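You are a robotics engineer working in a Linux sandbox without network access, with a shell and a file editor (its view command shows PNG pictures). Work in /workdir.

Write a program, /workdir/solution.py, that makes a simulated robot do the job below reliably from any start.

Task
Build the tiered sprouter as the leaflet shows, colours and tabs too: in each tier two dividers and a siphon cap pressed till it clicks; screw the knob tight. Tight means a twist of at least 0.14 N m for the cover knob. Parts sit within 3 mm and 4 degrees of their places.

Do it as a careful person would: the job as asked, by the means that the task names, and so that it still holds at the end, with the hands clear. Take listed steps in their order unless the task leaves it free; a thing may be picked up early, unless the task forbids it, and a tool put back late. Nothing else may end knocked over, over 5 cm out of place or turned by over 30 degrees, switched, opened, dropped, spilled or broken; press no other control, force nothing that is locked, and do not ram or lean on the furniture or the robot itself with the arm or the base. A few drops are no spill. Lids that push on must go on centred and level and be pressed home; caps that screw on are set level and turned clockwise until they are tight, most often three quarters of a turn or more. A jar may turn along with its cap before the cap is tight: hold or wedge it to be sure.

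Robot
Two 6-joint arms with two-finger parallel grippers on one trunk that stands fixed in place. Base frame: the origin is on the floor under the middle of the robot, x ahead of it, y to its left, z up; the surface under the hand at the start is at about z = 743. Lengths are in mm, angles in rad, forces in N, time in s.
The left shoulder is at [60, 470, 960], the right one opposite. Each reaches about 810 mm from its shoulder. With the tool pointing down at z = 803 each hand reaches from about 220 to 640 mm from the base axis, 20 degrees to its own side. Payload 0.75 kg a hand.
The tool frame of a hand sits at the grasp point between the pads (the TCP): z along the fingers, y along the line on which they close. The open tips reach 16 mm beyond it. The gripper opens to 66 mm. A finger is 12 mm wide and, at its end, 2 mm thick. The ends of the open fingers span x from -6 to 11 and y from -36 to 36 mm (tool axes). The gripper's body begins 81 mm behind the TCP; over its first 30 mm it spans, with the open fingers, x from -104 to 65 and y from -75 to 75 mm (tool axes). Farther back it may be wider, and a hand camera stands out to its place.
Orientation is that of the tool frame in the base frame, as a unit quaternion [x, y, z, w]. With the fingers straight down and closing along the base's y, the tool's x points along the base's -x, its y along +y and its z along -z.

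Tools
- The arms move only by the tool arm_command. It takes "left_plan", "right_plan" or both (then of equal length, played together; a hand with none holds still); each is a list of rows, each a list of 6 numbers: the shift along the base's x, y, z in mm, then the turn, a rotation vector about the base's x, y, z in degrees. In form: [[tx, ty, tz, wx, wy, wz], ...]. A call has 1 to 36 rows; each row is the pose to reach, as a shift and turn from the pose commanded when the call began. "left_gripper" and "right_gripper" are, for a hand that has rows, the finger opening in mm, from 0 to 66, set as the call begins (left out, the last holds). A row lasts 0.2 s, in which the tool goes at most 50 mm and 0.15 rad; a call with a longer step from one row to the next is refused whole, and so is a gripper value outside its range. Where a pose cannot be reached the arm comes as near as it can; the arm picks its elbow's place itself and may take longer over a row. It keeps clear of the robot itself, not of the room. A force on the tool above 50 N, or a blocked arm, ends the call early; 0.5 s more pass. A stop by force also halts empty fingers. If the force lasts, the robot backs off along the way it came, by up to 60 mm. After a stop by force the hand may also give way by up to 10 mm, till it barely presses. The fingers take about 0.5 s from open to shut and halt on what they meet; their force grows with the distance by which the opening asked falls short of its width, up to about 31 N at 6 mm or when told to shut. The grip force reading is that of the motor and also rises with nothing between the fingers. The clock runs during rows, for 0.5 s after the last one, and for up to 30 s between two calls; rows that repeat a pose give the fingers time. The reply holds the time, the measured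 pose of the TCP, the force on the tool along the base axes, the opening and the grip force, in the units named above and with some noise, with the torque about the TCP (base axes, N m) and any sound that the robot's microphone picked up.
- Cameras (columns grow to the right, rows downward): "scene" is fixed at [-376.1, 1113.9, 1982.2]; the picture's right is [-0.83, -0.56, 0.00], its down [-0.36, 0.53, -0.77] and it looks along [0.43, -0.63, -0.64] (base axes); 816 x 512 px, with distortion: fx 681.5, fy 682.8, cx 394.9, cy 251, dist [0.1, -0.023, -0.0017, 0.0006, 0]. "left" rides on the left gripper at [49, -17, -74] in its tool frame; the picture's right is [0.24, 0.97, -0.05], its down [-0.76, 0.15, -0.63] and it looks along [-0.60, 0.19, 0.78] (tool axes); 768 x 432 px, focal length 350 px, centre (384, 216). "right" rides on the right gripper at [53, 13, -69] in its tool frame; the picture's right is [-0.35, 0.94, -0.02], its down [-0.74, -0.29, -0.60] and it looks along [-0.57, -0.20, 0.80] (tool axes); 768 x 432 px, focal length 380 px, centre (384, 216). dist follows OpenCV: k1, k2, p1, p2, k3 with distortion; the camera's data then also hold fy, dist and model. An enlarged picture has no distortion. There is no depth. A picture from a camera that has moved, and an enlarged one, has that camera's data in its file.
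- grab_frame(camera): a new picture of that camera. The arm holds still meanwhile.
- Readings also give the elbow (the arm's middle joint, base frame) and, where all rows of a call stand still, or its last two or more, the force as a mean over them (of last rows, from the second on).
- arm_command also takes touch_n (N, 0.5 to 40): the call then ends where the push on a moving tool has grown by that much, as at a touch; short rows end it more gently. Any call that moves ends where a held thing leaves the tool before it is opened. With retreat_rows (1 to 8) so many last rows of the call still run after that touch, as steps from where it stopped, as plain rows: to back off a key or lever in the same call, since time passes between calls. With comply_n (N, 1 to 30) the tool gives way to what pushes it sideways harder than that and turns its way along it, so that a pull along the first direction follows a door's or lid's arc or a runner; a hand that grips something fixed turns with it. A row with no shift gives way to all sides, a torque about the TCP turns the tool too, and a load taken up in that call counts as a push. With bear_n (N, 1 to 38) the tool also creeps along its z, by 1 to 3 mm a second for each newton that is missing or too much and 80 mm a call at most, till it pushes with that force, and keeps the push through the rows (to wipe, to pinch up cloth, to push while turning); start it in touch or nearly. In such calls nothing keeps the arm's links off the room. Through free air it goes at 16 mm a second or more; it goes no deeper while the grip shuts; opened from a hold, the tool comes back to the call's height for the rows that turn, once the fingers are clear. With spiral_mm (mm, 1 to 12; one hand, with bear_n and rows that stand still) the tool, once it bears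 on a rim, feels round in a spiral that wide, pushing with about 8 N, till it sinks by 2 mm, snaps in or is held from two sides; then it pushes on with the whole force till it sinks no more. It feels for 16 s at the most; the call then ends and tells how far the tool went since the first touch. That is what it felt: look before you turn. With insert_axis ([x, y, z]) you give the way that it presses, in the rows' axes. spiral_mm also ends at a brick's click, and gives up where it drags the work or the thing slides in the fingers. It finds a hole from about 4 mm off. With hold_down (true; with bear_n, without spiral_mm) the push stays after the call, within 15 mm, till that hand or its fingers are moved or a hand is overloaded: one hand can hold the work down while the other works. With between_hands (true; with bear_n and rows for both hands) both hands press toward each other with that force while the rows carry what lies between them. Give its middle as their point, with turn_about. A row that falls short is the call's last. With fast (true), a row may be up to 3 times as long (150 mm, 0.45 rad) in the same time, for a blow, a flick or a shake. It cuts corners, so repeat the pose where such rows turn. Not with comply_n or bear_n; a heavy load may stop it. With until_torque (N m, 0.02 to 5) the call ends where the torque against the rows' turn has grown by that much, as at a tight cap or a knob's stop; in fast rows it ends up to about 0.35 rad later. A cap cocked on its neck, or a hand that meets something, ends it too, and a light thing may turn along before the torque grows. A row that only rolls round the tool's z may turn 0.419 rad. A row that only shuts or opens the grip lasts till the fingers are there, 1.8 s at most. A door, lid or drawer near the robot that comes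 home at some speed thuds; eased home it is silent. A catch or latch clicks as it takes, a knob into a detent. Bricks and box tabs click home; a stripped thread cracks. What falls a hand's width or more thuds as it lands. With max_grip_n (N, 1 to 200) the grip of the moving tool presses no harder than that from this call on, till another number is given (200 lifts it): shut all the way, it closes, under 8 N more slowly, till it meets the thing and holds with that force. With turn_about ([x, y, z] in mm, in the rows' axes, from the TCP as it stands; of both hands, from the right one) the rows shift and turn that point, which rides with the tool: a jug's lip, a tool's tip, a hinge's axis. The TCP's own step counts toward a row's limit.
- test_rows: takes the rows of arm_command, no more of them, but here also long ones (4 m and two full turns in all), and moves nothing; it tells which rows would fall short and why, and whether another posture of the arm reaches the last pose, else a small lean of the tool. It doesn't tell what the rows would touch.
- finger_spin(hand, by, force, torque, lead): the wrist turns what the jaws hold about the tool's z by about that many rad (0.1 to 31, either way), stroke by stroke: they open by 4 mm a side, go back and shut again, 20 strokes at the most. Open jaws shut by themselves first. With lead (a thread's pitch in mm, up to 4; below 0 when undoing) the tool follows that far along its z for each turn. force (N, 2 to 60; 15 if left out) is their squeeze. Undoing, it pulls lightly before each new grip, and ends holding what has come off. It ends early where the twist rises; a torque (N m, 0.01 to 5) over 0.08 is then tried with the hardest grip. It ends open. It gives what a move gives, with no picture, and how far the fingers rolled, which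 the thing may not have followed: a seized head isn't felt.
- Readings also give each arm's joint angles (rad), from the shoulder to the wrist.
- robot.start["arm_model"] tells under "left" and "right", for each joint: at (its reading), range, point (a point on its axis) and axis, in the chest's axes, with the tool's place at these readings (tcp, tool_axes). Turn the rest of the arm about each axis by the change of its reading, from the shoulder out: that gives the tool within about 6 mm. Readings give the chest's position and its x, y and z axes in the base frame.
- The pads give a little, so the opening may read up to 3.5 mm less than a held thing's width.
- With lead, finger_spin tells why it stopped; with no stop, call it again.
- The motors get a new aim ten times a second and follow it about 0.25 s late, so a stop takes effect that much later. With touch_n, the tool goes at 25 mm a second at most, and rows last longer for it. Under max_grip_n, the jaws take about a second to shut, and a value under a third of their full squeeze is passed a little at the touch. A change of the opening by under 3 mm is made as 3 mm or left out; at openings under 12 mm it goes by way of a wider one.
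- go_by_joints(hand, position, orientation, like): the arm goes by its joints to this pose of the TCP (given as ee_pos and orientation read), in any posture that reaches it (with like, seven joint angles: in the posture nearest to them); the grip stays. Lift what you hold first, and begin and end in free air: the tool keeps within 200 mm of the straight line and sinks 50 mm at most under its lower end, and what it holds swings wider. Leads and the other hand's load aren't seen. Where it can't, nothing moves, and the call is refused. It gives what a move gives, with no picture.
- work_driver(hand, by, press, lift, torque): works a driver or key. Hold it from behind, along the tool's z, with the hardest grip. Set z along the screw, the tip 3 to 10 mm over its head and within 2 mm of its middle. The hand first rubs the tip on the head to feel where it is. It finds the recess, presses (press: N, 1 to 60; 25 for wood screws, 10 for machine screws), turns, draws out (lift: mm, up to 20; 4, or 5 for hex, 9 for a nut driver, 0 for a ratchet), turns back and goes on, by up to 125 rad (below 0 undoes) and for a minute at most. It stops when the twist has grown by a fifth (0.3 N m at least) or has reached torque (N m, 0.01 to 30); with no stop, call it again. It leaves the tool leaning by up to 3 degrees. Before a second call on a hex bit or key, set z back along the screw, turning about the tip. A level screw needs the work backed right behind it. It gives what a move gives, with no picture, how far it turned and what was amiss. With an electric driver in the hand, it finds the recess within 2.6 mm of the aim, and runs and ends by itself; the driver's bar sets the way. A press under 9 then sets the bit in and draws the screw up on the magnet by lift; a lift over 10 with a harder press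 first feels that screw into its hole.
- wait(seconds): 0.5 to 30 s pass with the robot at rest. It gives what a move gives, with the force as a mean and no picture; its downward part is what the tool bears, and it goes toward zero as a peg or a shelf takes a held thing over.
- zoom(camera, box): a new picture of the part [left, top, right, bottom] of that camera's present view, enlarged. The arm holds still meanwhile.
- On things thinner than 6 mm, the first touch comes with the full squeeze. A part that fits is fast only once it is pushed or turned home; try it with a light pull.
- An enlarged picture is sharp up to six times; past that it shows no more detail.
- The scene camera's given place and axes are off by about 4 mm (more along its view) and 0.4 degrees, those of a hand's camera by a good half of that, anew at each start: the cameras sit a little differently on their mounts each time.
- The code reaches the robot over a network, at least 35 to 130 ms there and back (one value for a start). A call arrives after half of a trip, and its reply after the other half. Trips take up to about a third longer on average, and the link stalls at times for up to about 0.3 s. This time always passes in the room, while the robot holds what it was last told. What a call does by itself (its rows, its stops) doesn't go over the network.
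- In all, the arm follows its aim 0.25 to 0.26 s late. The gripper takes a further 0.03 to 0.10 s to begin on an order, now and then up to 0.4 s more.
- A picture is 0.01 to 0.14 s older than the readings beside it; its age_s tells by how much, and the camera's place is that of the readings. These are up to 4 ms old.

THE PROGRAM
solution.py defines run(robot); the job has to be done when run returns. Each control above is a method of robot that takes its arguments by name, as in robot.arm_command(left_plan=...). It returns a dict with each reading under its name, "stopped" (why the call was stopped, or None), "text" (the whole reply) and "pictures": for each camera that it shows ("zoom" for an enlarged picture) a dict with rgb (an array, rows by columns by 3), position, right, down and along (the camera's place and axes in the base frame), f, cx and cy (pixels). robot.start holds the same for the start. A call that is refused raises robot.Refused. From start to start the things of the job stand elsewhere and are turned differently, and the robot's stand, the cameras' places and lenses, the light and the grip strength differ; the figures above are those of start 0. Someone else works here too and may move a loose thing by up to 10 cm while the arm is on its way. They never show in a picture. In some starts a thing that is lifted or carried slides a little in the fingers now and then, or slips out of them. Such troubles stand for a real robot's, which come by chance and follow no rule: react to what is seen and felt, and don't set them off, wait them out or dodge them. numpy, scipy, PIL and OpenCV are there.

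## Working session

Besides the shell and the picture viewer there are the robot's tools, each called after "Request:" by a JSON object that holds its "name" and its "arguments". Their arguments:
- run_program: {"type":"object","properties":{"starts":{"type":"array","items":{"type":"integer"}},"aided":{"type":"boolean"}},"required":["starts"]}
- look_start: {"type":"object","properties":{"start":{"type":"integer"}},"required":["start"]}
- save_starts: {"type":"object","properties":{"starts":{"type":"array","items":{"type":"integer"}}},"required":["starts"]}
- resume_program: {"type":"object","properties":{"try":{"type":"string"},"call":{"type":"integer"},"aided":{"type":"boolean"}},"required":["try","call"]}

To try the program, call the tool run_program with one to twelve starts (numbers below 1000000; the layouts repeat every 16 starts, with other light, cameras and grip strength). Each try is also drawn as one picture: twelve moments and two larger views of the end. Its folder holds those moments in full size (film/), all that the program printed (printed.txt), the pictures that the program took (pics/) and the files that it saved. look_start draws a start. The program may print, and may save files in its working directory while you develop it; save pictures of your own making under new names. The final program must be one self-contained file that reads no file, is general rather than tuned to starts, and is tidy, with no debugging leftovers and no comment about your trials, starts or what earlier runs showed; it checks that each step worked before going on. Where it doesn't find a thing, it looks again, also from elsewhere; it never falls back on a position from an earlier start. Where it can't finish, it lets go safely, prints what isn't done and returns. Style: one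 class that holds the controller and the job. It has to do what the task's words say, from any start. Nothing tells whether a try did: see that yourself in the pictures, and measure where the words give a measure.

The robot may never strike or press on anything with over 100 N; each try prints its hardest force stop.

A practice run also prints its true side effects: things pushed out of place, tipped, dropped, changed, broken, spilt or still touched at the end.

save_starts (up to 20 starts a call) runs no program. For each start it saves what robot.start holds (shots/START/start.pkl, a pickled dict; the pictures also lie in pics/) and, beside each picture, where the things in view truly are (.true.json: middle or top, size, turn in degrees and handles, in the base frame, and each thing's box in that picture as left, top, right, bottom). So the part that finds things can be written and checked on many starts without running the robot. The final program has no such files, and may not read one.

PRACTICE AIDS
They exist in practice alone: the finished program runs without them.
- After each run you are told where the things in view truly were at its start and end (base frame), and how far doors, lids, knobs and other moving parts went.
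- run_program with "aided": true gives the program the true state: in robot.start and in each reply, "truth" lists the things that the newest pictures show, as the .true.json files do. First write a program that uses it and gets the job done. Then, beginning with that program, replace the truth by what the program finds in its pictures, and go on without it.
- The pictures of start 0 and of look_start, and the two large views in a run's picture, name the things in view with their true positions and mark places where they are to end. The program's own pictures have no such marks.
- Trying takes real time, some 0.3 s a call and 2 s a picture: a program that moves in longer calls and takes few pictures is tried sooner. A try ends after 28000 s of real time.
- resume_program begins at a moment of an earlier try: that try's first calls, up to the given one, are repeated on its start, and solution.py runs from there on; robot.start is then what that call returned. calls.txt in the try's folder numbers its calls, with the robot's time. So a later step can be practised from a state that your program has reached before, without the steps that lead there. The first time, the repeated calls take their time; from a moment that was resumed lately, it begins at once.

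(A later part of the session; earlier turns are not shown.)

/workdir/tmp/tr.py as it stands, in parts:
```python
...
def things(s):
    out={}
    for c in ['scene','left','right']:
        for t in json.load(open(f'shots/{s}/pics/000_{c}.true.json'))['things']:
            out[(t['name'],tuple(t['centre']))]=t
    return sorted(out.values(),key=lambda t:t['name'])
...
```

```bash
cd /workdir && cat dev/p3.py dev/p4.py dev/dbg.py
```

```text
    # ------------------------------------------------------------ moving

    def read(self, reply):
        """Takes in a reply's readings. The farther a hand has moved, the less is known of its remaining error."""
        self.reply = reply
        for arm in self.arms:
            joints = np.delete(reply[f'{arm.name}_joint angles'], 2)
            if arm is self.left:
                joints[[0, 3, 5]] *= -1
            frames = links(arm.shoulder, joints)
            slopes = self.tool_slopes(frames)[:3]
            miss = reply[f'{arm.name}_ee_pos'] - frames[-1][:3, 3]
            joints += slopes.T @ np.linalg.solve(slopes @ slopes.T + 2e4 * np.eye(3), miss)
            if arm.joints is not None:
                kept = np.exp(-norm((joints - arm.joints) * (2, 2, 1.5, 1, 1, .5)))
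                self.state[arm.at] *= kept
                self.covariance[arm.at] *= kept
                self.covariance[:, arm.at] *= kept
                self.covariance[arm.at, arm.at] += (1 - kept ** 2) * np.square(WANDER)
            arm.joints, arm.load = joints, levers(frames)
            arm.width, arm.force = reply[f'{arm.name}_width'], np.array(reply[f'{arm.name}_force'])
            for side, finger in arm.fingers.items():
                finger.home = shift(y=side * arm.width / 2)

    @staticmethod
    def tool_slopes(frames):
        """How each joint shifts and turns the tool."""
        slopes = joint_twists(frames)
        slopes[:3] += np.cross(slopes[3:].T, frames[-1][:3, 3]).T
        return slopes

    def other(self, arm):
        return self.right if arm is self.left else self.left

    def solve(self, arm, poses):
        """The joint readings at which the tool truly has the poses, and the strain of that (infinite: impossible)."""
        offsets, sag, stand = np.split(self.state[arm.errors], [6, 12])
        joints, stretch = joints_for(arm.shoulder + stand, poses @ inv(nudged(arm.home, self.state[arm.at])))
        joints = joints - offsets - sag * levers(links(arm.shoulder, joints))
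        room = np.minimum(joints - LOWEST_JOINTS, HIGHEST_JOINTS - joints).min(-1)
        strain = ramp(stretch, STRETCH - 25, STRETCH) ** 2 + ramp(room, .25, 0) ** 2 + .02 * joints[..., 5] ** 2
        return joints, np.where((stretch < STRETCH) & (room > 0), strain, np.inf)

    def tool_at(self, arm, joints):
        """The tool's true poses at these joint readings."""
        offsets, sag, stand = np.split(self.state[arm.errors], [6, 12])
        true = joints + offsets + sag * levers(links(arm.shoulder, joints))
        return links(arm.shoulder + stand, true)[-1] @ nudged(arm.home, self.state[arm.at])

    def send(self, arm, aims, **options):
        """Commands a row for each set of joint angles, with more between them where a step would be too long."""
        rows = []
        for start, end in zip([arm.aim, *aims], aims):
            step = change_between(*links(arm.shoulder, np.array([start, end]))[-1])
            count = int(max(norm(step[:3]) / 48, norm(step[3:]) / .145)) + 1
            rows += list(np.linspace(start, end, count + 1)[1:])
        for first in range(0, len(rows), 36):
            chunk = np.array([arm.aim, *rows[first:first + 36]])
            origin, *poses = links(arm.shoulder, chunk)[-1]
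            plan = [(change_between(origin, pose) * np.repeat([1, 180 / pi], 3)).tolist() for pose in poses]
            self.read(self.robot.arm_command(**{f'{arm.name}_plan': plan}, **options))
            arm.aim = chunk[-1]
            if self.reply['stopped']:
                self.resume(arm)
                return False
        return True

    def resume(self, arm):
        """After a stop the robot commands the pose that it measured."""
        arm.aim, arm.bias = arm.joints.copy(), np.zeros(6)

    def follow(self, arm, waypoints, pace=1., opening=None, push=0., free=True):
        """Goes through joint readings, commanding each joint as far off as its sag and friction need.

        The pace is a share of the top speed. At the end the tool pushes down with so many N, if it meets something.
        """
        path = np.array([arm.joints, *waypoints])
        poses = links(arm.shoulder, path)[-1]
        steps = [change_between(start, end) for start, end in zip(poses, poses[1:])]
        spans = [max(norm(step[:3]) / 44, norm(step[3:]) / .135, abs(change).max() / .16, 1e-3)
                 for step, change in zip(steps, np.diff(path, axis=0))]
        marks = np.r_[0, np.cumsum(spans)]
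        times, speed = [marks[-1]], .05
        while times[-1] > speed:
            times.append(times[-1] - speed)
            speed = min(2.6 * speed, pace)
        times = np.array([0, *times[::-1]])
        rows = np.transpose([np.interp(times, marks, joint) for joint in path.T])
        legs = np.diff(path, axis=0)[np.clip(np.searchsorted(marks, times) - 1, 0, len(steps) - 1)]
        rising, falling = resting_lags(arm.shoulder, rows)
        lag, aims = arm.joints - arm.aim - arm.bias, []
        for row, leg, up, down in zip(rows, legs, rising, falling):
            lag = np.where(leg > 1e-9, up, np.where(leg < -1e-9, down, np.clip(lag, up, down)))
            aims.append(row - arm.bias - lag)
        if push:
            bend = -push * self.tool_slopes(links(arm.shoulder, path[-1]))[Z] / STIFFNESS
            aims += list(np.linspace(aims[-1], aims[-1] + bend, int(push / 4) + 2)[1:])
        options = {}
        if opening is not None and opening != arm.opening:
            arm.opening, options = opening, {f'{arm.name}_gripper': float(opening), 'max_grip_n': 200}
        finished = self.send(arm, [*aims, aims[-1]], **options)
        if finished and free:
            lag = arm.joints - arm.aim - arm.bias
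            expected = np.where(legs[-1] > 1e-9, rising[-1], np.where(legs[-1] < -1e-9, falling[-1],
                                                                      np.clip(lag, rising[-1], falling[-1])))
            arm.bias += np.clip(.6 * (lag - expected), -.02, .02)
        return finished

    def economical(self, arm, pose):
        """Joint readings for a pose, leaving still those joints whose coarse steps would do more harm than good."""
        joints = self.solve(arm, pose)[0]
        slopes = self.tool_slopes(links(arm.shoulder, joints)) / np.array([.3, .3, 1., .008, .008, .005])[:, None]
        best = (np.inf, None)
        for moving in np.indices((2,) * 6).reshape(6, -1).T.astype(bool):
            change = np.zeros(6)
            change[moving] = np.linalg.lstsq(slopes[:, moving], slopes @ (joints - arm.joints), rcond=None)[0]
            cost = ((slopes @ (joints - arm.joints - change)) ** 2).sum() + ((.0011 * slopes[:, moving]) ** 2).sum()
            best = min(best, (cost, change), key=lambda choice: choice[0])
        return arm.joints + best[1]

    def glide(self, arm, pose, pace=.35, tries=1, tolerance=.5, **options):
        """A short straight move, repeated till the tool is over the place to within the tolerance."""
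        for attempt in range(tries):
            miss = change_between(self.pose(arm), pose)
            joints = self.economical(arm, pose)
            close = norm(miss[:2]) < tolerance and abs(miss[Z]) < 3 * tolerance and norm(miss[3:]) < .03 * tolerance
            if attempt and (close or (joints == arm.joints).all()):
                break
            if not self.follow(arm, [joints], pace, **options):
                return False
        return True

    def grip(self, arm, opening, force=200):
        arm.opening = opening
        return self.send(arm, [arm.aim] * (2 if force == 200 else 6), max_grip_n=force,
                         **{f'{arm.name}_gripper': float(opening)})

    def beyond(self, points):
        """How far points lie beyond the area of the parts, where the leaflet or anything else may stand."""
        corners = [apply(self.placing(t), t.model.corners)[:, :2] for t in self.known() if t.parent not in self.arms]
        corners = np.vstack([self.area, *corners])
        hull = ConvexHull(corners)
        self.area = corners[hull.vertices]
        return (points[..., :2] @ hull.equations[:, :2].T + hull.equations[:, 2]).max(-1)

    def clearance(self, arm, poses, opening, load=None, ignore=()):
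        """For each tool pose, the least room round the fingers and round the rest of the hand, with its load."""
        spheres = hand_spheres(opening, arm.camera.home)
        if load:
            held = apply(inv(self.pose(arm)) @ self.placing(load), load.model.corners)
            pairs = np.random.default_rng(0).integers(len(held), size=(2, 150))
            spheres = np.vstack([spheres, np.pad(np.vstack([held, held[pairs].mean(0)]), ((0, 0), (0, 1)))])
        points, radii = apply(poses, spheres[:, :3]), spheres[:, 3]
        height = points[..., Z] - self.level(self.table)
        room = np.where(radii > 0, height - 9, np.inf)
        outside = self.beyond(points) - 15
        room = np.minimum(room, np.where(outside > -radii, np.maximum(.45 * height - .9 * outside, height - 290), np.inf))
        room = np.minimum(room, np.maximum(points[..., X] - 175, points[..., Z] - 835))
        for thing in self.known():
            if thing is not load and thing not in ignore:
                near = norm(points - self.middle(thing), axis=-1) < 1.1 * thing.model.radius + radii + 40
                depth = depth_in(thing.model, apply(inv(self.placing(thing)), points[near])) * self.size()
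                room[near] = np.minimum(room[near], depth)
        other = self.other(arm)
        body = np.vstack([hand_spheres(0, other.camera.home)[:9], [0, 0, -25, 35 + other.width / 2]])
        gaps = norm(points[..., None, :] - apply(self.pose(other), body[:, :3]), axis=-1) - body[:, 3] - 15
        room = np.minimum(room, gaps.min(-1)) - radii
        return room[..., radii == 0].min(-1), room[..., radii > 0].min(-1)

    def travel(self, arm, pose, opening=None):
        """Goes to a pose through free air, no higher than it takes to clear everything."""
        start, goal = self.pose(arm), self.solve(arm, pose)[0]
        widest = max(arm.width, opening or 0)
        best = (-np.inf, None)
        for z in min(start[Z, 3], pose[Z, 3]) + np.array([0, 20, 40, 65, 95, 130, 170, 220, 280]):
            lifted = [self.solve(arm, shift(z=z - end[Z, 3]) @ end)[0] for end in (start, pose) if z > end[Z, 3] + 5]
            waypoints = np.clip([*lifted, goal], LOWEST_JOINTS - .05, HIGHEST_JOINTS + .02)
            steps = np.vstack([np.linspace(a, b, int(abs(b - a).max() / .04) + 2)
                               for a, b in zip([arm.joints, *waypoints], waypoints)])
            poses = self.tool_at(arm, steps)
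            room = np.minimum(*self.clearance(arm, poses, widest, arm.held))
            away = [norm(poses[:, :2, 3] - end[:2, 3], axis=1) + 60 * abs(steps[:, 5] - joints[5])
                    for end, joints in ((start, arm.joints), (pose, goal))]
            wanted = np.minimum(np.minimum(room[0] + .4 * away[0], room[-1] + .4 * away[1]) - 3, 22)
            spare = (room - wanted).min()
            if spare > best[0] + 2:
                best = (spare, waypoints)
            if spare >= 0:
                break
        return self.follow(arm, best[1], opening=opening)

    def vantage(self, arm, point, distance, elevation, bearing=None):
        """A free pose from which the arm's camera sees the point between the fingers, or None."""
        bearings, elevations, stretches = np.meshgrid(around(36), elevation + np.array([0, -7, 7, -14, 14, -25]),
                                                      (1, 1.2, 1.5))
        poses = (shift(*point) @ turn(Z, bearings) @ turn(Y, radians(elevations - 90)) @ DOWN
                 @ shift(z=-distance * stretches) @ inv(arm.gaze))
        joints, cost = self.solve(arm, poses)
        cost += abs(elevations - elevation) / 10 + 3 * (stretches - 1) + .6 * abs(joints - arm.joints).max(-1)
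        if bearing is not None:
            cost += 4 * np.arccos(np.cos(bearings[..., None] - bearing)).min(-1)
        order = np.argsort(cost, None)[:np.isfinite(cost).sum()]
        for batch in np.array_split(order, len(order) // 12 + 1):
            choices = poses.reshape(-1, 4, 4)[batch]
            for pose, room in zip(choices, np.minimum(*self.clearance(arm, choices, OPEN))):
                if room > 18:
                    return pose
        return None

    def view_from(self, arm, point, distance, elevation, bearing=None):
        pose = self.vantage(arm, point, distance, elevation, bearing)
        return pose is not None and self.travel(arm, pose, OPEN)

    def park(self, arm):
        self.travel(arm, shift(*arm.shoulder + (290, 0, 40)) @ DOWN, OPEN)

    # ------------------------------------------------------------ finding the parts

    def begin(self):
        """Takes both hands to a known commanded pose over their own sides."""
        for arm in self.arms:
            pose = shift(*arm.shoulder) @ turn(Z, -.5 * np.sign(arm.shoulder[Y])) @ shift(290, 0, 45) @ DOWN
            self.read(self.robot.go_by_joints(hand=arm.name, position=pose[:3, 3].tolist(),
                                              orientation=Rotation.from_matrix(pose[:3, :3]).as_quat().tolist()))
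            arm.aim = joints_for(arm.shoulder, pose)[0]

    def nearest_arm(self, point):
        return self.left if point[Y] > 0 else self.right

    def scan(self, arm, wanted=()):
        """Takes a wide picture, gets its bearings from the known things in it, and looks for the wanted ones."""
        view = self.look(arm)
        for finger in arm.fingers.values():
            self.track(finger, [view])
        shares = {thing.name: self.sight(view, thing).share for thing in self.known(self.large)}
        for thing in sorted(self.known(self.large), key=lambda t: (t.tone == 'white') * .3 - shares[t.name]):
            if shares[thing.name] > .45:
                self.track(thing, [view], least=.68)
        self.discover(view, wanted)
        return view

    def search(self, things, near=None):
        """Looks over the table, place by place, till the things are known."""
        places = [(x, y) for x, y in ((430, 200), (430, -230), (430, 10), (430, -420), (330, 400), (560, 370),
                                      (580, 170), (300, 170), (310, -300), (580, -200), (570, -430), (230, 430),
                                      (680, 330), (470, 520), (300, -10), (310, -480), (600, -10), (450, -560))]
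        if near is not None:
            places = sorted([tuple(near[:2]), *places], key=lambda place: norm(place - near[:2]))
        for place in places:
            if len(self.known(things)) == len(things):
                return True
            arm = self.nearest_arm(place)
            if self.view_from(arm, (*place, self.level(self.board)), 330, 68):
                self.scan(arm, things)
        return len(self.known(things)) == len(things)

    def survey(self):
        self.begin()
        self.search(self.large)
        for thing in self.known(self.large):
            for arm in self.arms if thing is self.base else [self.nearest_arm(self.middle(thing))]:
                outward = np.arctan2(*(self.middle(thing) - arm.shoulder)[1::-1])
                for swing in (-.9, .9):
                    self.view_from(arm, self.middle(thing), 270, 62, [outward + swing])
                    view = self.look(arm, [thing], 25)
                    self.track(thing, [view])
                self.park(arm)
        self.search(self.parts)

    def build(self):
        self.survey()


def run(robot):
    Builder(robot).build()


# ======================================================== development only
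import os, pickle, time, sys, traceback, copy
np.set_printoptions(precision=1, suppress=True, linewidth=200)
LOG = None
def log(*a):
    global LOG
    if LOG is None: LOG = open('log.txt', 'w') if not os.environ.get('OFFLINE') else sys.stdout
    print(*a, file=LOG, flush=True)
class Tap:
    def __init__(s, robot, n=0): s.r = robot; s.start = robot.start; s.Refused = robot.Refused; s.n = n; s.truth = robot.start.get('truth'); s.clock = 0
    def __getattr__(s, name):
        def call(**kw):
            out = getattr(s.r, name)(**kw); s.n += 1; s.clock = out.get('clock', s.clock)
            if out.get('truth') and out['pictures']: s.truth = out['truth']
            extra = [l for l in out['text'].split('\n') if not l.startswith(('clock', 'left', 'right', 'chest', 'truth'))] if not out['pictures'] else []
            if out.get('stopped') or extra: log(f'  #{s.n} {name}:', out.get('stopped'), ' | '.join(extra)[:400])
            return out
        return call
def overlay(b, sights, im=None):
    for s in sights:
        if not hasattr(s.view, 'im'): s.view.im = np.ascontiguousarray((255 * (s.view.rgb[..., ::-1] / 255) ** .8).astype('u1'))
        s.view.pose = b.pose(s.view.arm.camera)
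        for p, w in zip(project(s.view, apply(b.placing(s.thing), s.points))[0], s.weights):
            cv2.circle(s.view.im, tuple(np.clip(p * 16, -9e4, 9e4).astype(int).tolist()), 14, (255, 80, 0) if w > .5 else (255, 0, 255), -1, cv2.LINE_AA, 4)
        cv2.imwrite(f'ov/{s.view.n:04d}.jpg', s.view.im)
TRUE = {'base': ('sprouter base', (0, -.9, 21)), 'cover': ('sprouter cover', (0, 0, 15.5)), 'knob': ('cover knob', (0, 0, 9.5)), 'divider': ('bed divider', (0, 0, 12)), 'siphon': ('siphon cap', (0, 0, 10))}
class Dbg(Builder):
    def snap(s, name, **more):
        d = {k: v for k, v in s.__dict__.items() if k not in ('robot', 'reply')}
        pickle.dump((d, more), open(f'snap/{name}.pkl', 'wb'))
    def look(s, arm, *a, **k):
        v = Builder.look(s, arm, *a, **k); v.n = s.robot.n
        s.snap(f'{v.n:04d}', arm=arm.name, f=v.f, centre=v.centre, truth=s.robot.truth)
        return v
    def off(s, thing):
        name, c = TRUE.get(thing.name.split()[0], (thing.name, (9, 0, 20)))
        p = apply(s.placing(thing), c); T = [t for t in (s.robot.truth or []) if t['name'] == name]
        if not T: return f'at {p}'
        t = min(T, key=lambda t: norm(p - t['centre'])); M = s.pose(thing); per = 360 if thing.model in (TIER, BASE) else 180
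        dy = (np.degrees(np.arctan2(M[1, 0], M[0, 0])) - t['yaw'] + per / 2) % per - per / 2
        return f"at {p.round()} err {p - t['centre']}" + (f' yaw {dy:.1f}' if thing.model.twins is not None else '') + f" tilt {np.degrees(lean(M)):.1f}/{t.get('tilt')}"
    def fit(s, thing, views):
        t0 = time.process_time(); r = Builder.fit(s, thing, views)
        if r.sights: overlay(s, r.sights)
        if thing.sized or r.quality < .6:
            log(f'  #{[v.n for v in views]} {"".join(v.arm.name[0] for v in views)} {thing.name}: q {r.quality:.2f} sc {r.score:.2f} sh {r.share:.2f} su {r.surprise:.0f} s {s.size():.3f}', s.off(thing) if thing.sized else '')
        return r
def traced(name, snap=False):
    f = getattr(Builder, name, None)
    if f is None: return
    def g(s, *a, **k):
        brief = lambda v: v.name if hasattr(v, 'name') else [brief(w) for w in v] if isinstance(v, list) and len(v) < 4 else v[:3, 3].round().tolist() if np.ndim(v) == 2 and np.shape(v) == (4, 4) else np.round(v, 2).tolist() if isinstance(v, (int, float, tuple)) or (isinstance(v, np.ndarray) and v.size < 4) else v if isinstance(v, str) else '.'
        n = s.robot.n; log(f'#{n} t={s.robot.clock:.0f} cpu={time.process_time():.0f} {name}', *[brief(v) for v in a])
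        if snap: s.snap(f'{name}_{n:04d}')
        r = f(s, *a, **k)
        if isinstance(r, (bool, np.bool_)) and not r: log(f'  #{s.robot.n} {name} FAILED')
        return r
    setattr(Dbg, name, g)
def restore(path, robot=None):
    d, more = pickle.load(open(path, 'rb')); b = Dbg.__new__(Dbg); b.__dict__.update(d); b.robot = robot or Record(n=0, clock=0, truth=more.get('truth'))
    for t in b.parts: t.model = {'base': BASE, 'cover': COVER, 'knob': KNOB, 'divider': DIVIDER, 'siphon': CAP}.get(t.name.split()[0], TIER)
    for a in b.arms:
        for k, f in a.fingers.items(): f.model = FINGERS[k]
    return b, more
def run(robot):
    os.makedirs('ov', exist_ok=True); os.makedirs('snap', exist_ok=True); cv2.setNumThreads(1)
    if RESUME:
        b = restore(RESUME, Tap(robot, int(RESUME[-8:-4])))[0]; b.read(robot.start)
    else: b = Dbg(Tap(robot))
    try: exec(MAIN, globals(), {'b': b})
    except Exception: log(traceback.format_exc()); print(traceback.format_exc()[-700:])
    b.snap(f'end_{b.robot.n:04d}'); log('END', b.robot.n, b.robot.clock, 'cpu', time.process_time())
for n in 'search discover scan view_from park'.split(): traced(n)
for n in 'survey'.split(): traced(n, True)
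```

View /workdir/start0/pics/000_scene.png

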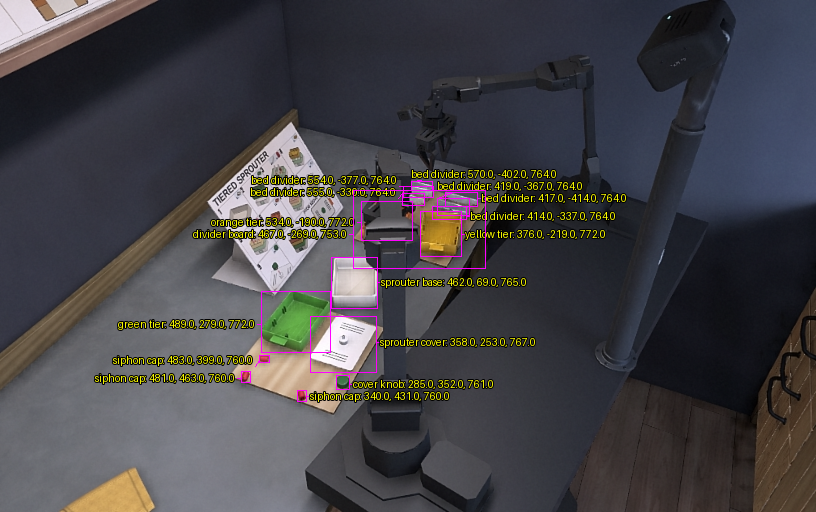

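```bash
cd /workdir && cat runs/012_start0/log.txt | cut -c1-170 | head -150; ls runs/012_start0 runs/012_start0/ov; cat tmp/tr.py tmp/mont.py
```

```text
#0 t=0 cpu=0 survey
#2 t=3 cpu=0 search .
#2 t=3 cpu=0 view_from left [430.0, 200.0, 751.2] 330 68
#3 t=5 cpu=0 scan left .
  #[4] l frame 40: q 0.00 sc 0.00 sh 0.00 su 0 s 1.000 
  #[4] l frame 46: q 0.00 sc 0.00 sh 0.00 su 0 s 1.000 
#4 t=5 cpu=0 discover . .
  #[4] l green tier: q 0.94 sc 0.80 sh 0.67 su 8 s 0.971 at [495. 279. 778.] err [5.6 0.1 5.6] yaw -1.4 tilt 0.1/0
  #[4] l cover: q 0.99 sc 1.00 sh 0.76 su 1 s 0.963 at [369. 257. 771.] err [10.5  4.1  3.8] yaw -1.4 tilt 0.0/0
  #[4] l base: q 0.54 sc 0.58 sh 0.91 su 4 s 0.967 at [704. 172. 777.] err [241.7 102.5  12.3] yaw -114.0 tilt 0.0/0
  #[4] l base: q 0.98 sc 0.98 sh 0.50 su 4 s 0.981 at [466.  71. 769.] err [4.4 1.9 3.7] yaw -0.9 tilt 0.1/0
  #[4] l base: q 0.28 sc 0.39 sh 0.77 su 1 s 0.946 at [743. -44. 776.] err [ 280.7 -113.4   11.2] yaw -114.5 tilt 0.0/0
#4 t=5 cpu=3 view_from right [430.0, -230.0, 758.62] 330 68
#5 t=10 cpu=3 scan right .
  #[6] r frame 79: q 0.00 sc 0.00 sh 0.00 su 0 s 0.963 
  #[6] r frame 85: q 0.00 sc 0.00 sh 0.00 su 0 s 0.963 
#6 t=10 cpu=3 discover . .
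  #[6] r yellow tier: q 0.96 sc 0.66 sh 0.98 su 0 s 0.968 at [ 381. -223.  777.] err [ 4.8 -3.9  5.4] yaw -0.6 tilt 0.0/0
  #[6] r orange tier: q 0.84 sc 0.73 sh 0.92 su 2 s 0.969 at [ 534. -195.  780.] err [ 0.5 -5.3  7.5] yaw -0.5 tilt 0.1/0
  #[6] r base: q 0.65 sc 0.80 sh 0.51 su 3 s 0.976 at [728. -69. 780.] err [ 266.5 -137.8   14.9] yaw -22.4 tilt 0.1/0
#6 t=10 cpu=6 view_from left [430.0, 10.0, 760.27] 330 68
#7 t=16 cpu=6 scan left .
  #[8] l frame 40: q 0.00 sc 0.00 sh 0.00 su 0 s 0.969 
  #[8] l frame 46: q 0.00 sc 0.00 sh 0.00 su 0 s 0.969 
  #[8] l orange tier: q 0.90 sc 0.74 sh 0.66 su 7 s 0.999 at [ 537. -193.  774.] err [ 3.4 -3.3  1.7] yaw -1.2 tilt 0.1/0
  #[8] l green tier: q 0.87 sc 0.80 sh 0.45 su 2 s 1.002 at [498. 279. 774.] err [ 8.7 -0.4  2. ] yaw -0.6 tilt 0.3/0
#8 t=16 cpu=6 discover . .
  #[8] l base: q 0.98 sc 0.99 sh 0.79 su 3 s 1.000 at [469.  66. 767.] err [ 7.3 -2.8  1.8] yaw -0.1 tilt 0.1/0
#8 t=16 cpu=7 view_from left [500.0, 269.46, 774.76] 270 62 [-1.33]
  #[10] l green tier: q 0.68 sc 0.55 sh 0.86 su 11 s 0.991 at [498. 277. 775.] err [ 8.5 -2.2  2.5] yaw -0.3 tilt 0.4/0
#10 t=20 cpu=7 view_from left [499.18, 268.01, 774.49] 270 62 [0.47]
  #[12] l green tier: q 0.86 sc 0.70 sh 0.83 su 3 s 0.993 at [498. 277. 774.] err [ 8.7 -2.   1.9] yaw -0.4 tilt 0.5/0
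#12 t=25 cpu=7 park left
#13 t=28 cpu=7 view_from right [384.61, -226.16, 774.32] 270 62 [-0.26]
  #[15] r yellow tier: q 0.80 sc 0.62 sh 0.84 su 4 s 0.994 at [ 381. -219.  775.] err [5.1 0.4 3.1] yaw -1.0 tilt 0.1/0
#15 t=30 cpu=7 view_from right [384.76, -226.81, 775.07] 270 62 [1.54]
  #[17] r yellow tier: q 0.80 sc 0.62 sh 0.98 su 0 s 0.994 at [ 381. -219.  775.] err [5.2 0.5 2.9] yaw -1.0 tilt 0.1/0
#17 t=34 cpu=7 park right
#18 t=38 cpu=7 view_from right [535.7, -183.21, 777.52] 270 62 [-0.36]
  #[20] r orange tier: q 0.85 sc 0.65 sh 0.85 su 0 s 0.994 at [ 538. -192.  778.] err [ 4.3 -1.9  5.6] yaw -0.7 tilt 0.2/0
#20 t=42 cpu=7 view_from right [535.77, -183.29, 777.58] 270 62 [1.44]
  #[22] r orange tier: q 0.93 sc 0.68 sh 0.91 su 2 s 0.995 at [ 538. -192.  778.] err [ 4.5 -2.   6. ] yaw -0.7 tilt 0.2/0
#22 t=46 cpu=7 park right
#23 t=50 cpu=7 view_from left [365.77, 251.8, 768.52] 270 62 [-1.52]
  #[25] l cover: q 0.99 sc 0.99 sh 1.00 su 2 s 0.994 at [366. 252. 769.] err [ 7.7 -1.2  2.3] yaw -0.2 tilt 0.2/0
#25 t=54 cpu=7 view_from left [365.7, 251.76, 769.32] 270 62 [0.28]
  #[27] l cover: q 0.99 sc 0.99 sh 1.00 su 7 s 0.996 at [365. 252. 769.] err [ 7.  -1.2  2.5] yaw -0.0 tilt 0.3/0
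#27 t=58 cpu=7 park left
#28 t=62 cpu=7 view_from left [467.84, 65.44, 767.84] 270 62 [-1.68]
  #[30] l base: q 0.80 sc 0.87 sh 0.87 su 1 s 0.996 at [469.  66. 768.] err [ 6.6 -3.   2.7] yaw 0.1 tilt 0.1/0
#30 t=65 cpu=8 view_from left [467.86, 65.52, 767.68] 270 62 [0.12]
  #[32] l base: q 0.97 sc 0.98 sh 0.78 su 6 s 0.994 at [468.  66. 768.] err [ 6.4 -2.8  3.1] yaw -0.0 tilt 0.3/0
#32 t=70 cpu=8 park left
#33 t=74 cpu=8 view_from right [467.69, 65.73, 768.11] 270 62 [0.02]
  #[35] r base: q 0.98 sc 0.98 sh 0.79 su 9 s 0.997 at [468.  67. 768.] err [ 6.1 -1.9  3.5] yaw -0.4 tilt 0.4/0
#35 t=79 cpu=8 view_from right [467.39, 66.62, 768.47] 270 62 [1.82]
  #[37] r base: q 0.96 sc 0.97 sh 0.83 su 5 s 0.999 at [468.  67. 767.] err [ 6.3 -1.7  2.4] yaw -0.3 tilt 0.3/0
#37 t=83 cpu=8 park right
#38 t=87 cpu=8 search .
#38 t=87 cpu=8 view_from left [430.0, 200.0, 754.62] 330 68
#39 t=90 cpu=8 scan left .
  #[40] l frame 40: q 0.00 sc 0.00 sh 0.00 su 0 s 0.999 
  #[40] l frame 46: q 0.00 sc 0.00 sh 0.00 su 0 s 0.999 
  #[40] l green tier: q 0.81 sc 0.66 sh 0.74 su 3 s 0.998 at [498. 279. 774.] err [ 8.9 -0.1  2.2] yaw -0.4 tilt 0.8/0
  #[40] l orange tier: q 0.77 sc 0.78 sh 0.61 su 1 s 0.998 at [ 538. -193.  775.] err [ 4.2 -3.3  2.8] yaw -0.5 tilt 0.1/0
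  #[40] l base: q 0.97 sc 0.98 sh 0.89 su 7 s 0.997 at [468.  67. 769.] err [ 5.9 -2.1  4. ] yaw -0.3 tilt 0.2/0
  #[40] l cover: q 0.99 sc 0.99 sh 0.65 su 1 s 0.997 at [365. 253. 771.] err [6.9 0.4 4.3] yaw -0.3 tilt 0.3/0
#40 t=90 cpu=8 discover . .
  #[40] l divider 1: q 0.35 sc 0.38 sh 1.00 su 1 s 0.996 at [674. -90. 768.] err [118.8 240.3   4.3] yaw -87.1 tilt 0.0/0
  #[40] l divider 1: q 0.20 sc 0.42 sh 0.50 su 4 s 0.996 at [ 709. -168.  773.] err [154.  162.    9.4] yaw -51.9 tilt 0.0/0
  #[40] l siphon cap 1: q 0.96 sc 0.96 sh 0.72 su 1 s 0.997 at [491. 397. 766.] err [ 7.9 -2.3  5.5] tilt 0.1/90
  #[40] l siphon cap 1: q 0.87 sc 0.90 sh 1.00 su 1 s 0.996 at [494. 399. 757.] err [11.4  0.5 -2.6] tilt 90.0/90
  #[40] l siphon cap 1: q 0.66 sc 0.69 sh 1.00 su 1 s 0.997 at [490. 396. 765.] err [ 7.1 -2.8  5. ] tilt 179.9/90
#40 t=90 cpu=10 view_from right [430.0, -230.0, 755.39] 330 68
#41 t=96 cpu=10 scan right .
  #[42] r frame 79: q 0.00 sc 0.00 sh 0.00 su 0 s 0.997 
  #[42] r frame 85: q 0.00 sc 0.00 sh 0.00 su 0 s 0.997 
  #[42] r yellow tier: q 0.93 sc 0.58 sh 0.90 su 0 s 0.997 at [ 381. -221.  773.] err [ 4.6 -2.1  0.9] yaw -0.8 tilt 0.2/0
  #[42] r orange tier: q 0.96 sc 0.83 sh 0.81 su 2 s 0.997 at [ 538. -193.  776.] err [ 4.5 -3.2  3.5] yaw -0.6 tilt 0.2/0
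  #[42] r base: q 0.64 sc 0.78 sh 0.56 su 6 s 0.995 at [468.  67. 770.] err [ 6.2 -1.5  5. ] yaw -0.3 tilt 0.3/0
#42 t=96 cpu=10 discover . .
  #[42] r divider 1: q 0.98 sc 0.98 sh 1.00 su 0 s 0.997 at [ 418. -339.  766.] err [ 3.9 -2.   1.5] yaw -0.9 tilt 0.0/0
  #[42] r divider 2: q 0.99 sc 0.99 sh 0.98 su 0 s 0.997 at [ 422. -369.  765.] err [ 3.2 -2.2  1. ] yaw -0.1 tilt 0.0/0
  #[42] r divider 3: q 0.92 sc 0.98 sh 1.00 su 1 s 0.997 at [ 574. -405.  766.] err [ 4.1 -2.5  1.8] yaw -0.5 tilt 0.1/0
  #[42] r divider 4: q 0.97 sc 0.99 sh 0.88 su 1 s 0.996 at [ 558. -380.  765.] err [ 3.9 -3.1  0.6] yaw -0.3 tilt 0.1/0
  #[42] r divider 5: q 0.99 sc 0.97 sh 0.69 su 0 s 0.996 at [ 420. -416.  763.] err [ 2.7 -1.7 -0.7] yaw -1.0 tilt 0.1/0
  #[42] r divider 5: q 0.48 sc 0.41 sh 1.00 su 3 s 0.996 at [ 674. -134.  771.] err [119.1 195.9   6.9] yaw -87.6 tilt 0.0/0
  #[42] r divider 5: q 0.41 sc 0.42 sh 1.00 su 3 s 0.996 at [ 683. -127.  764.] err [127.5 202.6   0.1] yaw -87.6 tilt 0.0/0
#42 t=96 cpu=14 view_from left [430.0, 10.0, 755.68] 330 68
#43 t=103 cpu=15 scan left .
  #[44] l frame 40: q 0.00 sc 0.00 sh 0.00 su 0 s 0.996 
  #[44] l frame 46: q 0.00 sc 0.00 sh 0.00 su 0 s 0.996 
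  #[44] l orange tier: q 0.88 sc 0.77 sh 0.89 su 2 s 0.996 at [ 538. -193.  775.] err [ 4.1 -2.6  3.4] yaw -0.7 tilt 0.2/0
  #[44] l base: q 0.99 sc 0.99 sh 0.82 su 2 s 0.996 at [468.  67. 768.] err [ 6.4 -1.9  3.3] yaw -0.3 tilt 0.2/0
  #[44] l green tier: q 0.84 sc 0.91 sh 0.51 su 2 s 0.995 at [498. 279. 774.] err [ 9.5 -0.   2.4] yaw -0.4 tilt 0.8/0
#44 t=103 cpu=15 discover . .
  #[44] l divider 5: q 0.36 sc 0.40 sh 1.00 su 2 s 0.995 at [ 673. -103.  770.] err [118.2 227.4   5.5] yaw -87.5 tilt 0.0/0
#44 t=103 cpu=17 view_from right [430.0, -420.0, 755.76] 330 68
#45 t=108 cpu=17 scan right .
  #[46] r frame 79: q 0.00 sc 0.00 sh 0.00 su 0 s 0.995 
  #[46] r frame 85: q 0.00 sc 0.00 sh 0.00 su 0 s 0.995 
#46 t=108 cpu=17 discover . .
  #[46] r divider 5: q 0.99 sc 1.00 sh 1.00 su 0 s 0.995 at [ 420. -418.  766.] err [ 3.3 -4.3  2.3] yaw -0.8 tilt 0.0/0
  #[46] r divider 6: q 0.97 sc 0.93 sh 1.00 su 0 s 0.996 at [ 562. -335.  765.] err [ 6.8 -4.6  1.1] yaw -0.8 tilt 0.0/0
#46 t=108 cpu=20 view_from left [330.0, 400.0, 755.74] 330 68
#47 t=115 cpu=20 scan left .
  #[48] l frame 40: q 0.00 sc 0.00 sh 0.00 su 0 s 0.996 
  #[48] l frame 46: q 0.00 sc 0.00 sh 0.00 su 0 s 0.996 
  #[48] l green tier: q 0.92 sc 0.69 sh 0.84 su 1 s 0.995 at [499. 279. 774.] err [ 9.5 -0.   2.4] yaw -0.4 tilt 0.8/0
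  #[48] l cover: q 0.72 sc 0.75 sh 1.00 su 4 s 0.996 at [365. 254. 771.] err [7.5 0.8 4.3] yaw -0.3 tilt 0.3/0
  #[48] l base: q 0.81 sc 0.84 sh 0.90 su 10 s 0.995 at [469.  67. 769.] err [ 6.5 -2.   4. ] yaw -0.3 tilt 0.2/0
#48 t=115 cpu=20 discover . .
  #[48] l siphon cap 2: q 0.88 sc 0.92 sh 0.72 su 1 s 0.995 at [348. 432. 766.] err [7.9 1.  6.4] tilt 0.1/90
  #[48] l siphon cap 2: q 0.97 sc 0.98 sh 0.79 su 2 s 0.995 at [350. 430. 755.] err [ 9.8 -1.3 -4.7] tilt 90.0/90
  #[48] l siphon cap 2: q 0.63 sc 0.66 sh 1.00 su 1 s 0.995 at [347. 433. 767.] err [7.4 1.7 6.9] tilt 179.9/90
Traceback (most recent call last):
  File "solution.py", line 1112, in run
    try: exec(MAIN, globals(), {'b': b})
         ~~~~^^^^^^^^^^^^^^^^^^^^^^^^^^^
  File "<string>", line 1, in <module>
  File "solution.py", line 1036, in build
    self.survey()
    ~~~~~~~~~~~^^
  File "solution.py", line 1097, in g
    r = f(s, *a, **k)
  File "solution.py", line 1033, in survey
    self.search(self.parts)
    ~~~~~~~~~~~^^^^^^^^^^^^
  File "solution.py", line 1097, in g
    r = f(s, *a, **k)
  File "solution.py", line 1019, in search
    self.scan(arm, things)
    ~~~~~~~~~^^^^^^^^^^^^^
  File "solution.py", line 1097, in g
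    r = f(s, *a, **k)
  File "solution.py", line 1004, in scan
    self.discover(view, wanted)
    ~~~~~~~~~~~~~^^^^^^^^^^^^^^
  File "solution.py", line 1097, in g
    r = f(s, *a, **k)
  File "solution.py", line 741, in discover
    if self.try_poses(missing[0], [view], rivals, share=.7 if kind.tone == 'white' else .55):
       ~~~~~~~~~~~~~~^^^^^^^^^^^^^^^^^^^^^^^^^^^^^^^^^^^^^^^^^^^^^^^^^^^^^^^^^^^^^^^^^^^^^^^
  File "solution.py", line 654, in try_poses
    result = self.fit(thing, views)
  File "solution.py", line 1088, in fit
    log(f'  #{[v.n for v in views]} {"".join(v.arm.name[0] for v in views)} {thing.name}: q {r.quality:.2f} sc {r.score:.2f} sh {r.share:.2f} su {r.surprise:.0f} s {s.siz
                                                                                                                                                                          
  File "solution.py", line 1081, in off
    t = min(T, key=lambda t: norm(p - t['centre'])); M = s.pose(thing); per = 360 if thing.model in (TIER, BASE) else 180
runs/012_start0:
calls.txt
film
film.png
log.txt
ov
pics
printed.txt
snap
solution.py

runs/012_start0/ov:
0004.jpg
0006.jpg
0008.jpg
0010.jpg
0012.jpg
0015.jpg
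0017.jpg
0020.jpg
0022.jpg
0025.jpg
0027.jpg
0030.jpg
0032.jpg
0035.jpg
0037.jpg
0040.jpg
0042.jpg
0044.jpg
0046.jpg
0048.jpg
import json
def things(s):
    out={}
    for c in ['scene','left','right']:
        for t in json.load(open(f'shots/{s}/pics/000_{c}.true.json'))['things']:
            out[(t['name'],tuple(t['centre']))]=t
    return sorted(out.values(),key=lambda t:t['name'])
if __name__=='__main__':
  for s in range(20):
    T=things(s)
    print(s,' | '.join(f"{t['name'].split()[0][:3]}{t['name'].split()[1][:3] if ' ' in t['name'] else ''} {t['centre'][0]:.0f},{t['centre'][1]:.0f},{t['centre'][2]:.0f} y{t['yaw']:.0f}"+(f" t{t['tilt']}" if t['tilt'] else '') for t in T if t['name']!='bed divider'))
  for s in range(20):
    T=things(s)
    print(s,{t['name'][:12]:t['size'] for t in T if 'orange' not in t['name'] and 'yellow' not in t['name']}.values())
import sys,cv2,numpy as np,os
def mont(ims,cols=3,w=512,out='tmp/a.png',names=None):
    h=int(w*ims[0].shape[0]/ims[0].shape[1]); o=[]
    for i,im in enumerate(ims):
        im=cv2.resize(im,(w,h),interpolation=cv2.INTER_AREA if w<im.shape[1] else cv2.INTER_CUBIC)
        if names: cv2.putText(im,names[i],(4,16),0,.5,(255,255,0),1)
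        o.append(im)
    while len(o)%cols: o.append(np.zeros_like(o[0]))
    cv2.imwrite(out,np.vstack([np.hstack(o[i:i+cols]) for i in range(0,len(o),cols)]))
if __name__=='__main__':
    fs=sys.argv[3:]
    mont([cv2.imread(f) for f in fs],int(sys.argv[1]),int(sys.argv[2]),names=[os.path.basename(f)[:-4] for f in fs])
```

```bash
cd /workdir && python3 tmp/mont.py 2 768 runs/012_start0/ov/{0010,0015,0046,0048}.jpg && python3 - <<'E'
import sys; sys.path.insert(0,'tmp')
from tr import things
for s in range(16):
    T=things(s)
    print(s,' | '.join(f"{t['name'].split()[0][:3]}{t['name'].split()[1][:3] if ' ' in t['name'] else ''} {t['centre'][0]:.0f},{t['centre'][1]:.0f},{t['centre'][2]:.0f} y{t['yaw']:.0f}"+(f" t{t['tilt']}" if t['tilt'] and t['tilt']!=90 else '') for t in T if t['name']!='bed divider'))
E
```

```text
0 covkno 285,352,761 y-162 | divboa 467,-269,753 y-81 | gretie 489,279,772 y101 | oratie 534,-190,772 y-73 | sipcap 483,399,760 y-14 | sipcap 481,463,760 y129 | sipcap 340,431,760 y-74 | sprbas 462,69,765 y125 | sprcov 358,253,767 y-78 | yeltie 376,-219,772 y115
1 covkno 420,372,749 y-33 | divboa 428,-344,741 y-90 | gretie 520,-262,761 y-85 | oratie 365,166,760 y81 | sipcap 591,253,747 y-144 | sipcap 563,370,739 y-150 | sipcap 304,371,739 y166 t89 | sprbas 415,-53,753 y83 | sprcov 507,146,755 y-89 | yeltie 370,-260,761 y99
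2 covkno 335,407,759 y-142 | divboa 417,-341,759 y-97 | gretie 545,202,778 y89 | oratie 491,-285,779 y73 | sipcap 604,308,765 y-30 t89 | sipcap 591,350,765 y-24 t89 | sipcap 455,422,758 y-71 | sprbas 470,-48,771 y-127 | sprcov 336,-271,774 y85 | yeltie 389,207,778 y88
3 covkno 251,392,750 y101 t47 | gretie 473,-195,765 y91 | oratie 607,-191,765 y85 | sipboa 395,263,740 y11 | sipcap 563,383,744 y105 | sipcap 423,470,744 y-15 t89 | sipcap 318,141,752 y171 | sprbas 433,11,758 y65 | sprcov 474,196,760 y-162 | yeltie 446,348,765 y10
4 covkno 418,379,751 y20 t8 | gretie 517,-303,769 y79 | oratie 410,179,768 y99 | sipboa 493,210,743 y-96 | sipcap 553,273,756 y-113 | sipcap 582,337,756 y-114 | sipcap 347,399,748 y175 | sprbas 423,-43,761 y167 | sprcov 559,150,764 y86 | yeltie 359,-287,769 y79
5 covkno 363,449,760 y88 | divboa 449,-266,751 y-100 | gretie 525,-186,770 y85 | oratie 386,-204,770 y-100 | sipcap 656,403,750 y12 | sipcap 657,447,750 y-161 | sipcap 388,375,758 y-83 | sprbas 417,42,763 y-160 | sprcov 546,252,766 y72 | yeltie 405,244,771 y-103
6 covkno 330,362,759 y-147 | divboa 508,-304,751 y-81 | gretie 582,-211,771 y104 | oratie 466,209,770 y114 | sipcap 464,350,757 y-88 | sipcap 459,415,757 y-12 | sipcap 301,397,749 y-22 | sprbas 445,-31,763 y-75 | sprcov 433,-246,766 y90 | yeltie 333,130,770 y-67
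7 covkno 400,420,753 y76 | divboa 462,-359,753 y-94 | gretie 540,-303,771 y-90 | oratie 626,177,772 y93 | sipcap 718,301,751 y46 | sipcap 611,362,760 y-66 | sipcap 447,307,760 y-99 | sprbas 520,-28,764 y52 | sprcov 476,174,767 y-80 | yeltie 377,-291,771 y82
8 covkno 314,396,759 y161 | divboa 442,-249,751 y-86 | gretie 526,322,770 y98 | oratie 362,-185,771 y92 | sipcap 606,294,758 y-28 | sipcap 616,489,750 y-48 | sipcap 313,307,758 y77 | sprbas 509,31,763 y21 | sprcov 393,288,765 y99 | yeltie 516,-154,771 y97
9 covkno 310,389,758 y-14 | divboa 476,-269,750 y-82 | gretie 491,258,769 y108 | oratie 342,240,769 y-81 | sipcap 587,399,749 y-65 | sipcap 500,407,756 y-51 | sipcap 290,344,756 y-80 | sprbas 386,9,762 y64 | sprcov 533,-167,765 y97 | yeltie 402,-201,769 y101
10 covkno 384,337,759 y-55 | divboa 384,-355,751 y-96 | gretie 413,170,769 y-99 | oratie 454,-289,770 y-102 | sipcap 668,230,749 y-24 | sipcap 590,326,757 y-75 | sipcap 412,349,757 y-152 | sprbas 360,-60,763 y-111 | sprcov 316,-280,765 y84 | yeltie 549,137,769 y-104
11 covkno 292,391,763 y69 | gretie 484,267,773 y-90 | oratie 373,-263,772 y-83 | sipboa 411,328,749 y-89 | sipcap 609,308,753 y-32 | sipcap 485,447,761 y-102 | sipcap 352,424,761 y-85 | sprbas 401,53,765 y72 | sprcov 345,266,768 y89 | yeltie 501,-263,772 y-81
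12 covkno 371,358,750 y-126 | divboa 497,-291,742 y-89 | gretie 414,-240,760 y100 | oratie 577,-219,760 y-87 | sipcap 612,341,749 y-109 | sipcap 549,397,749 y47 | sipcap 442,343,749 y142 | sprbas 478,6,753 y100 | sprcov 401,249,756 y83 | yeltie 553,231,760 y-99
13 covkno 401,392,757 y21 | gretie 486,-264,766 y-79 | oratie 353,-283,766 y89 | sipboa 462,224,743 y-98 | sipcap 588,313,755 y-179 | sipcap 553,365,755 y80 | sipcap 348,381,755 y63 | sprbas 445,-65,759 y-22 | sprcov 364,189,762 y74 | yeltie 520,150,767 y83
14 covkno 235,475,753 y96 | divboa 468,-211,746 y-82 | gretie 274,279,764 y100 | oratie 394,-150,764 y101 | sipcap 453,484,752 y-28 | sipcap 329,477,752 y158 | sipcap 235,412,752 y-103 | sprbas 373,69,757 y-57 | sprcov 428,306,759 y-35 | yeltie 533,-153,764 y-85
15 covkno 257,341,763 y-51 | gretie 340,199,774 y-80 | oratie 527,-264,773 y-92 | sipboa 404,257,749 y-75 | sipcap 565,361,753 y-102 | sipcap 482,416,761 y174 | sipcap 383,354,761 y83 | sprbas 430,-25,766 y-44 | sprcov 371,-274,769 y-172 | yeltie 481,247,774 y114
```

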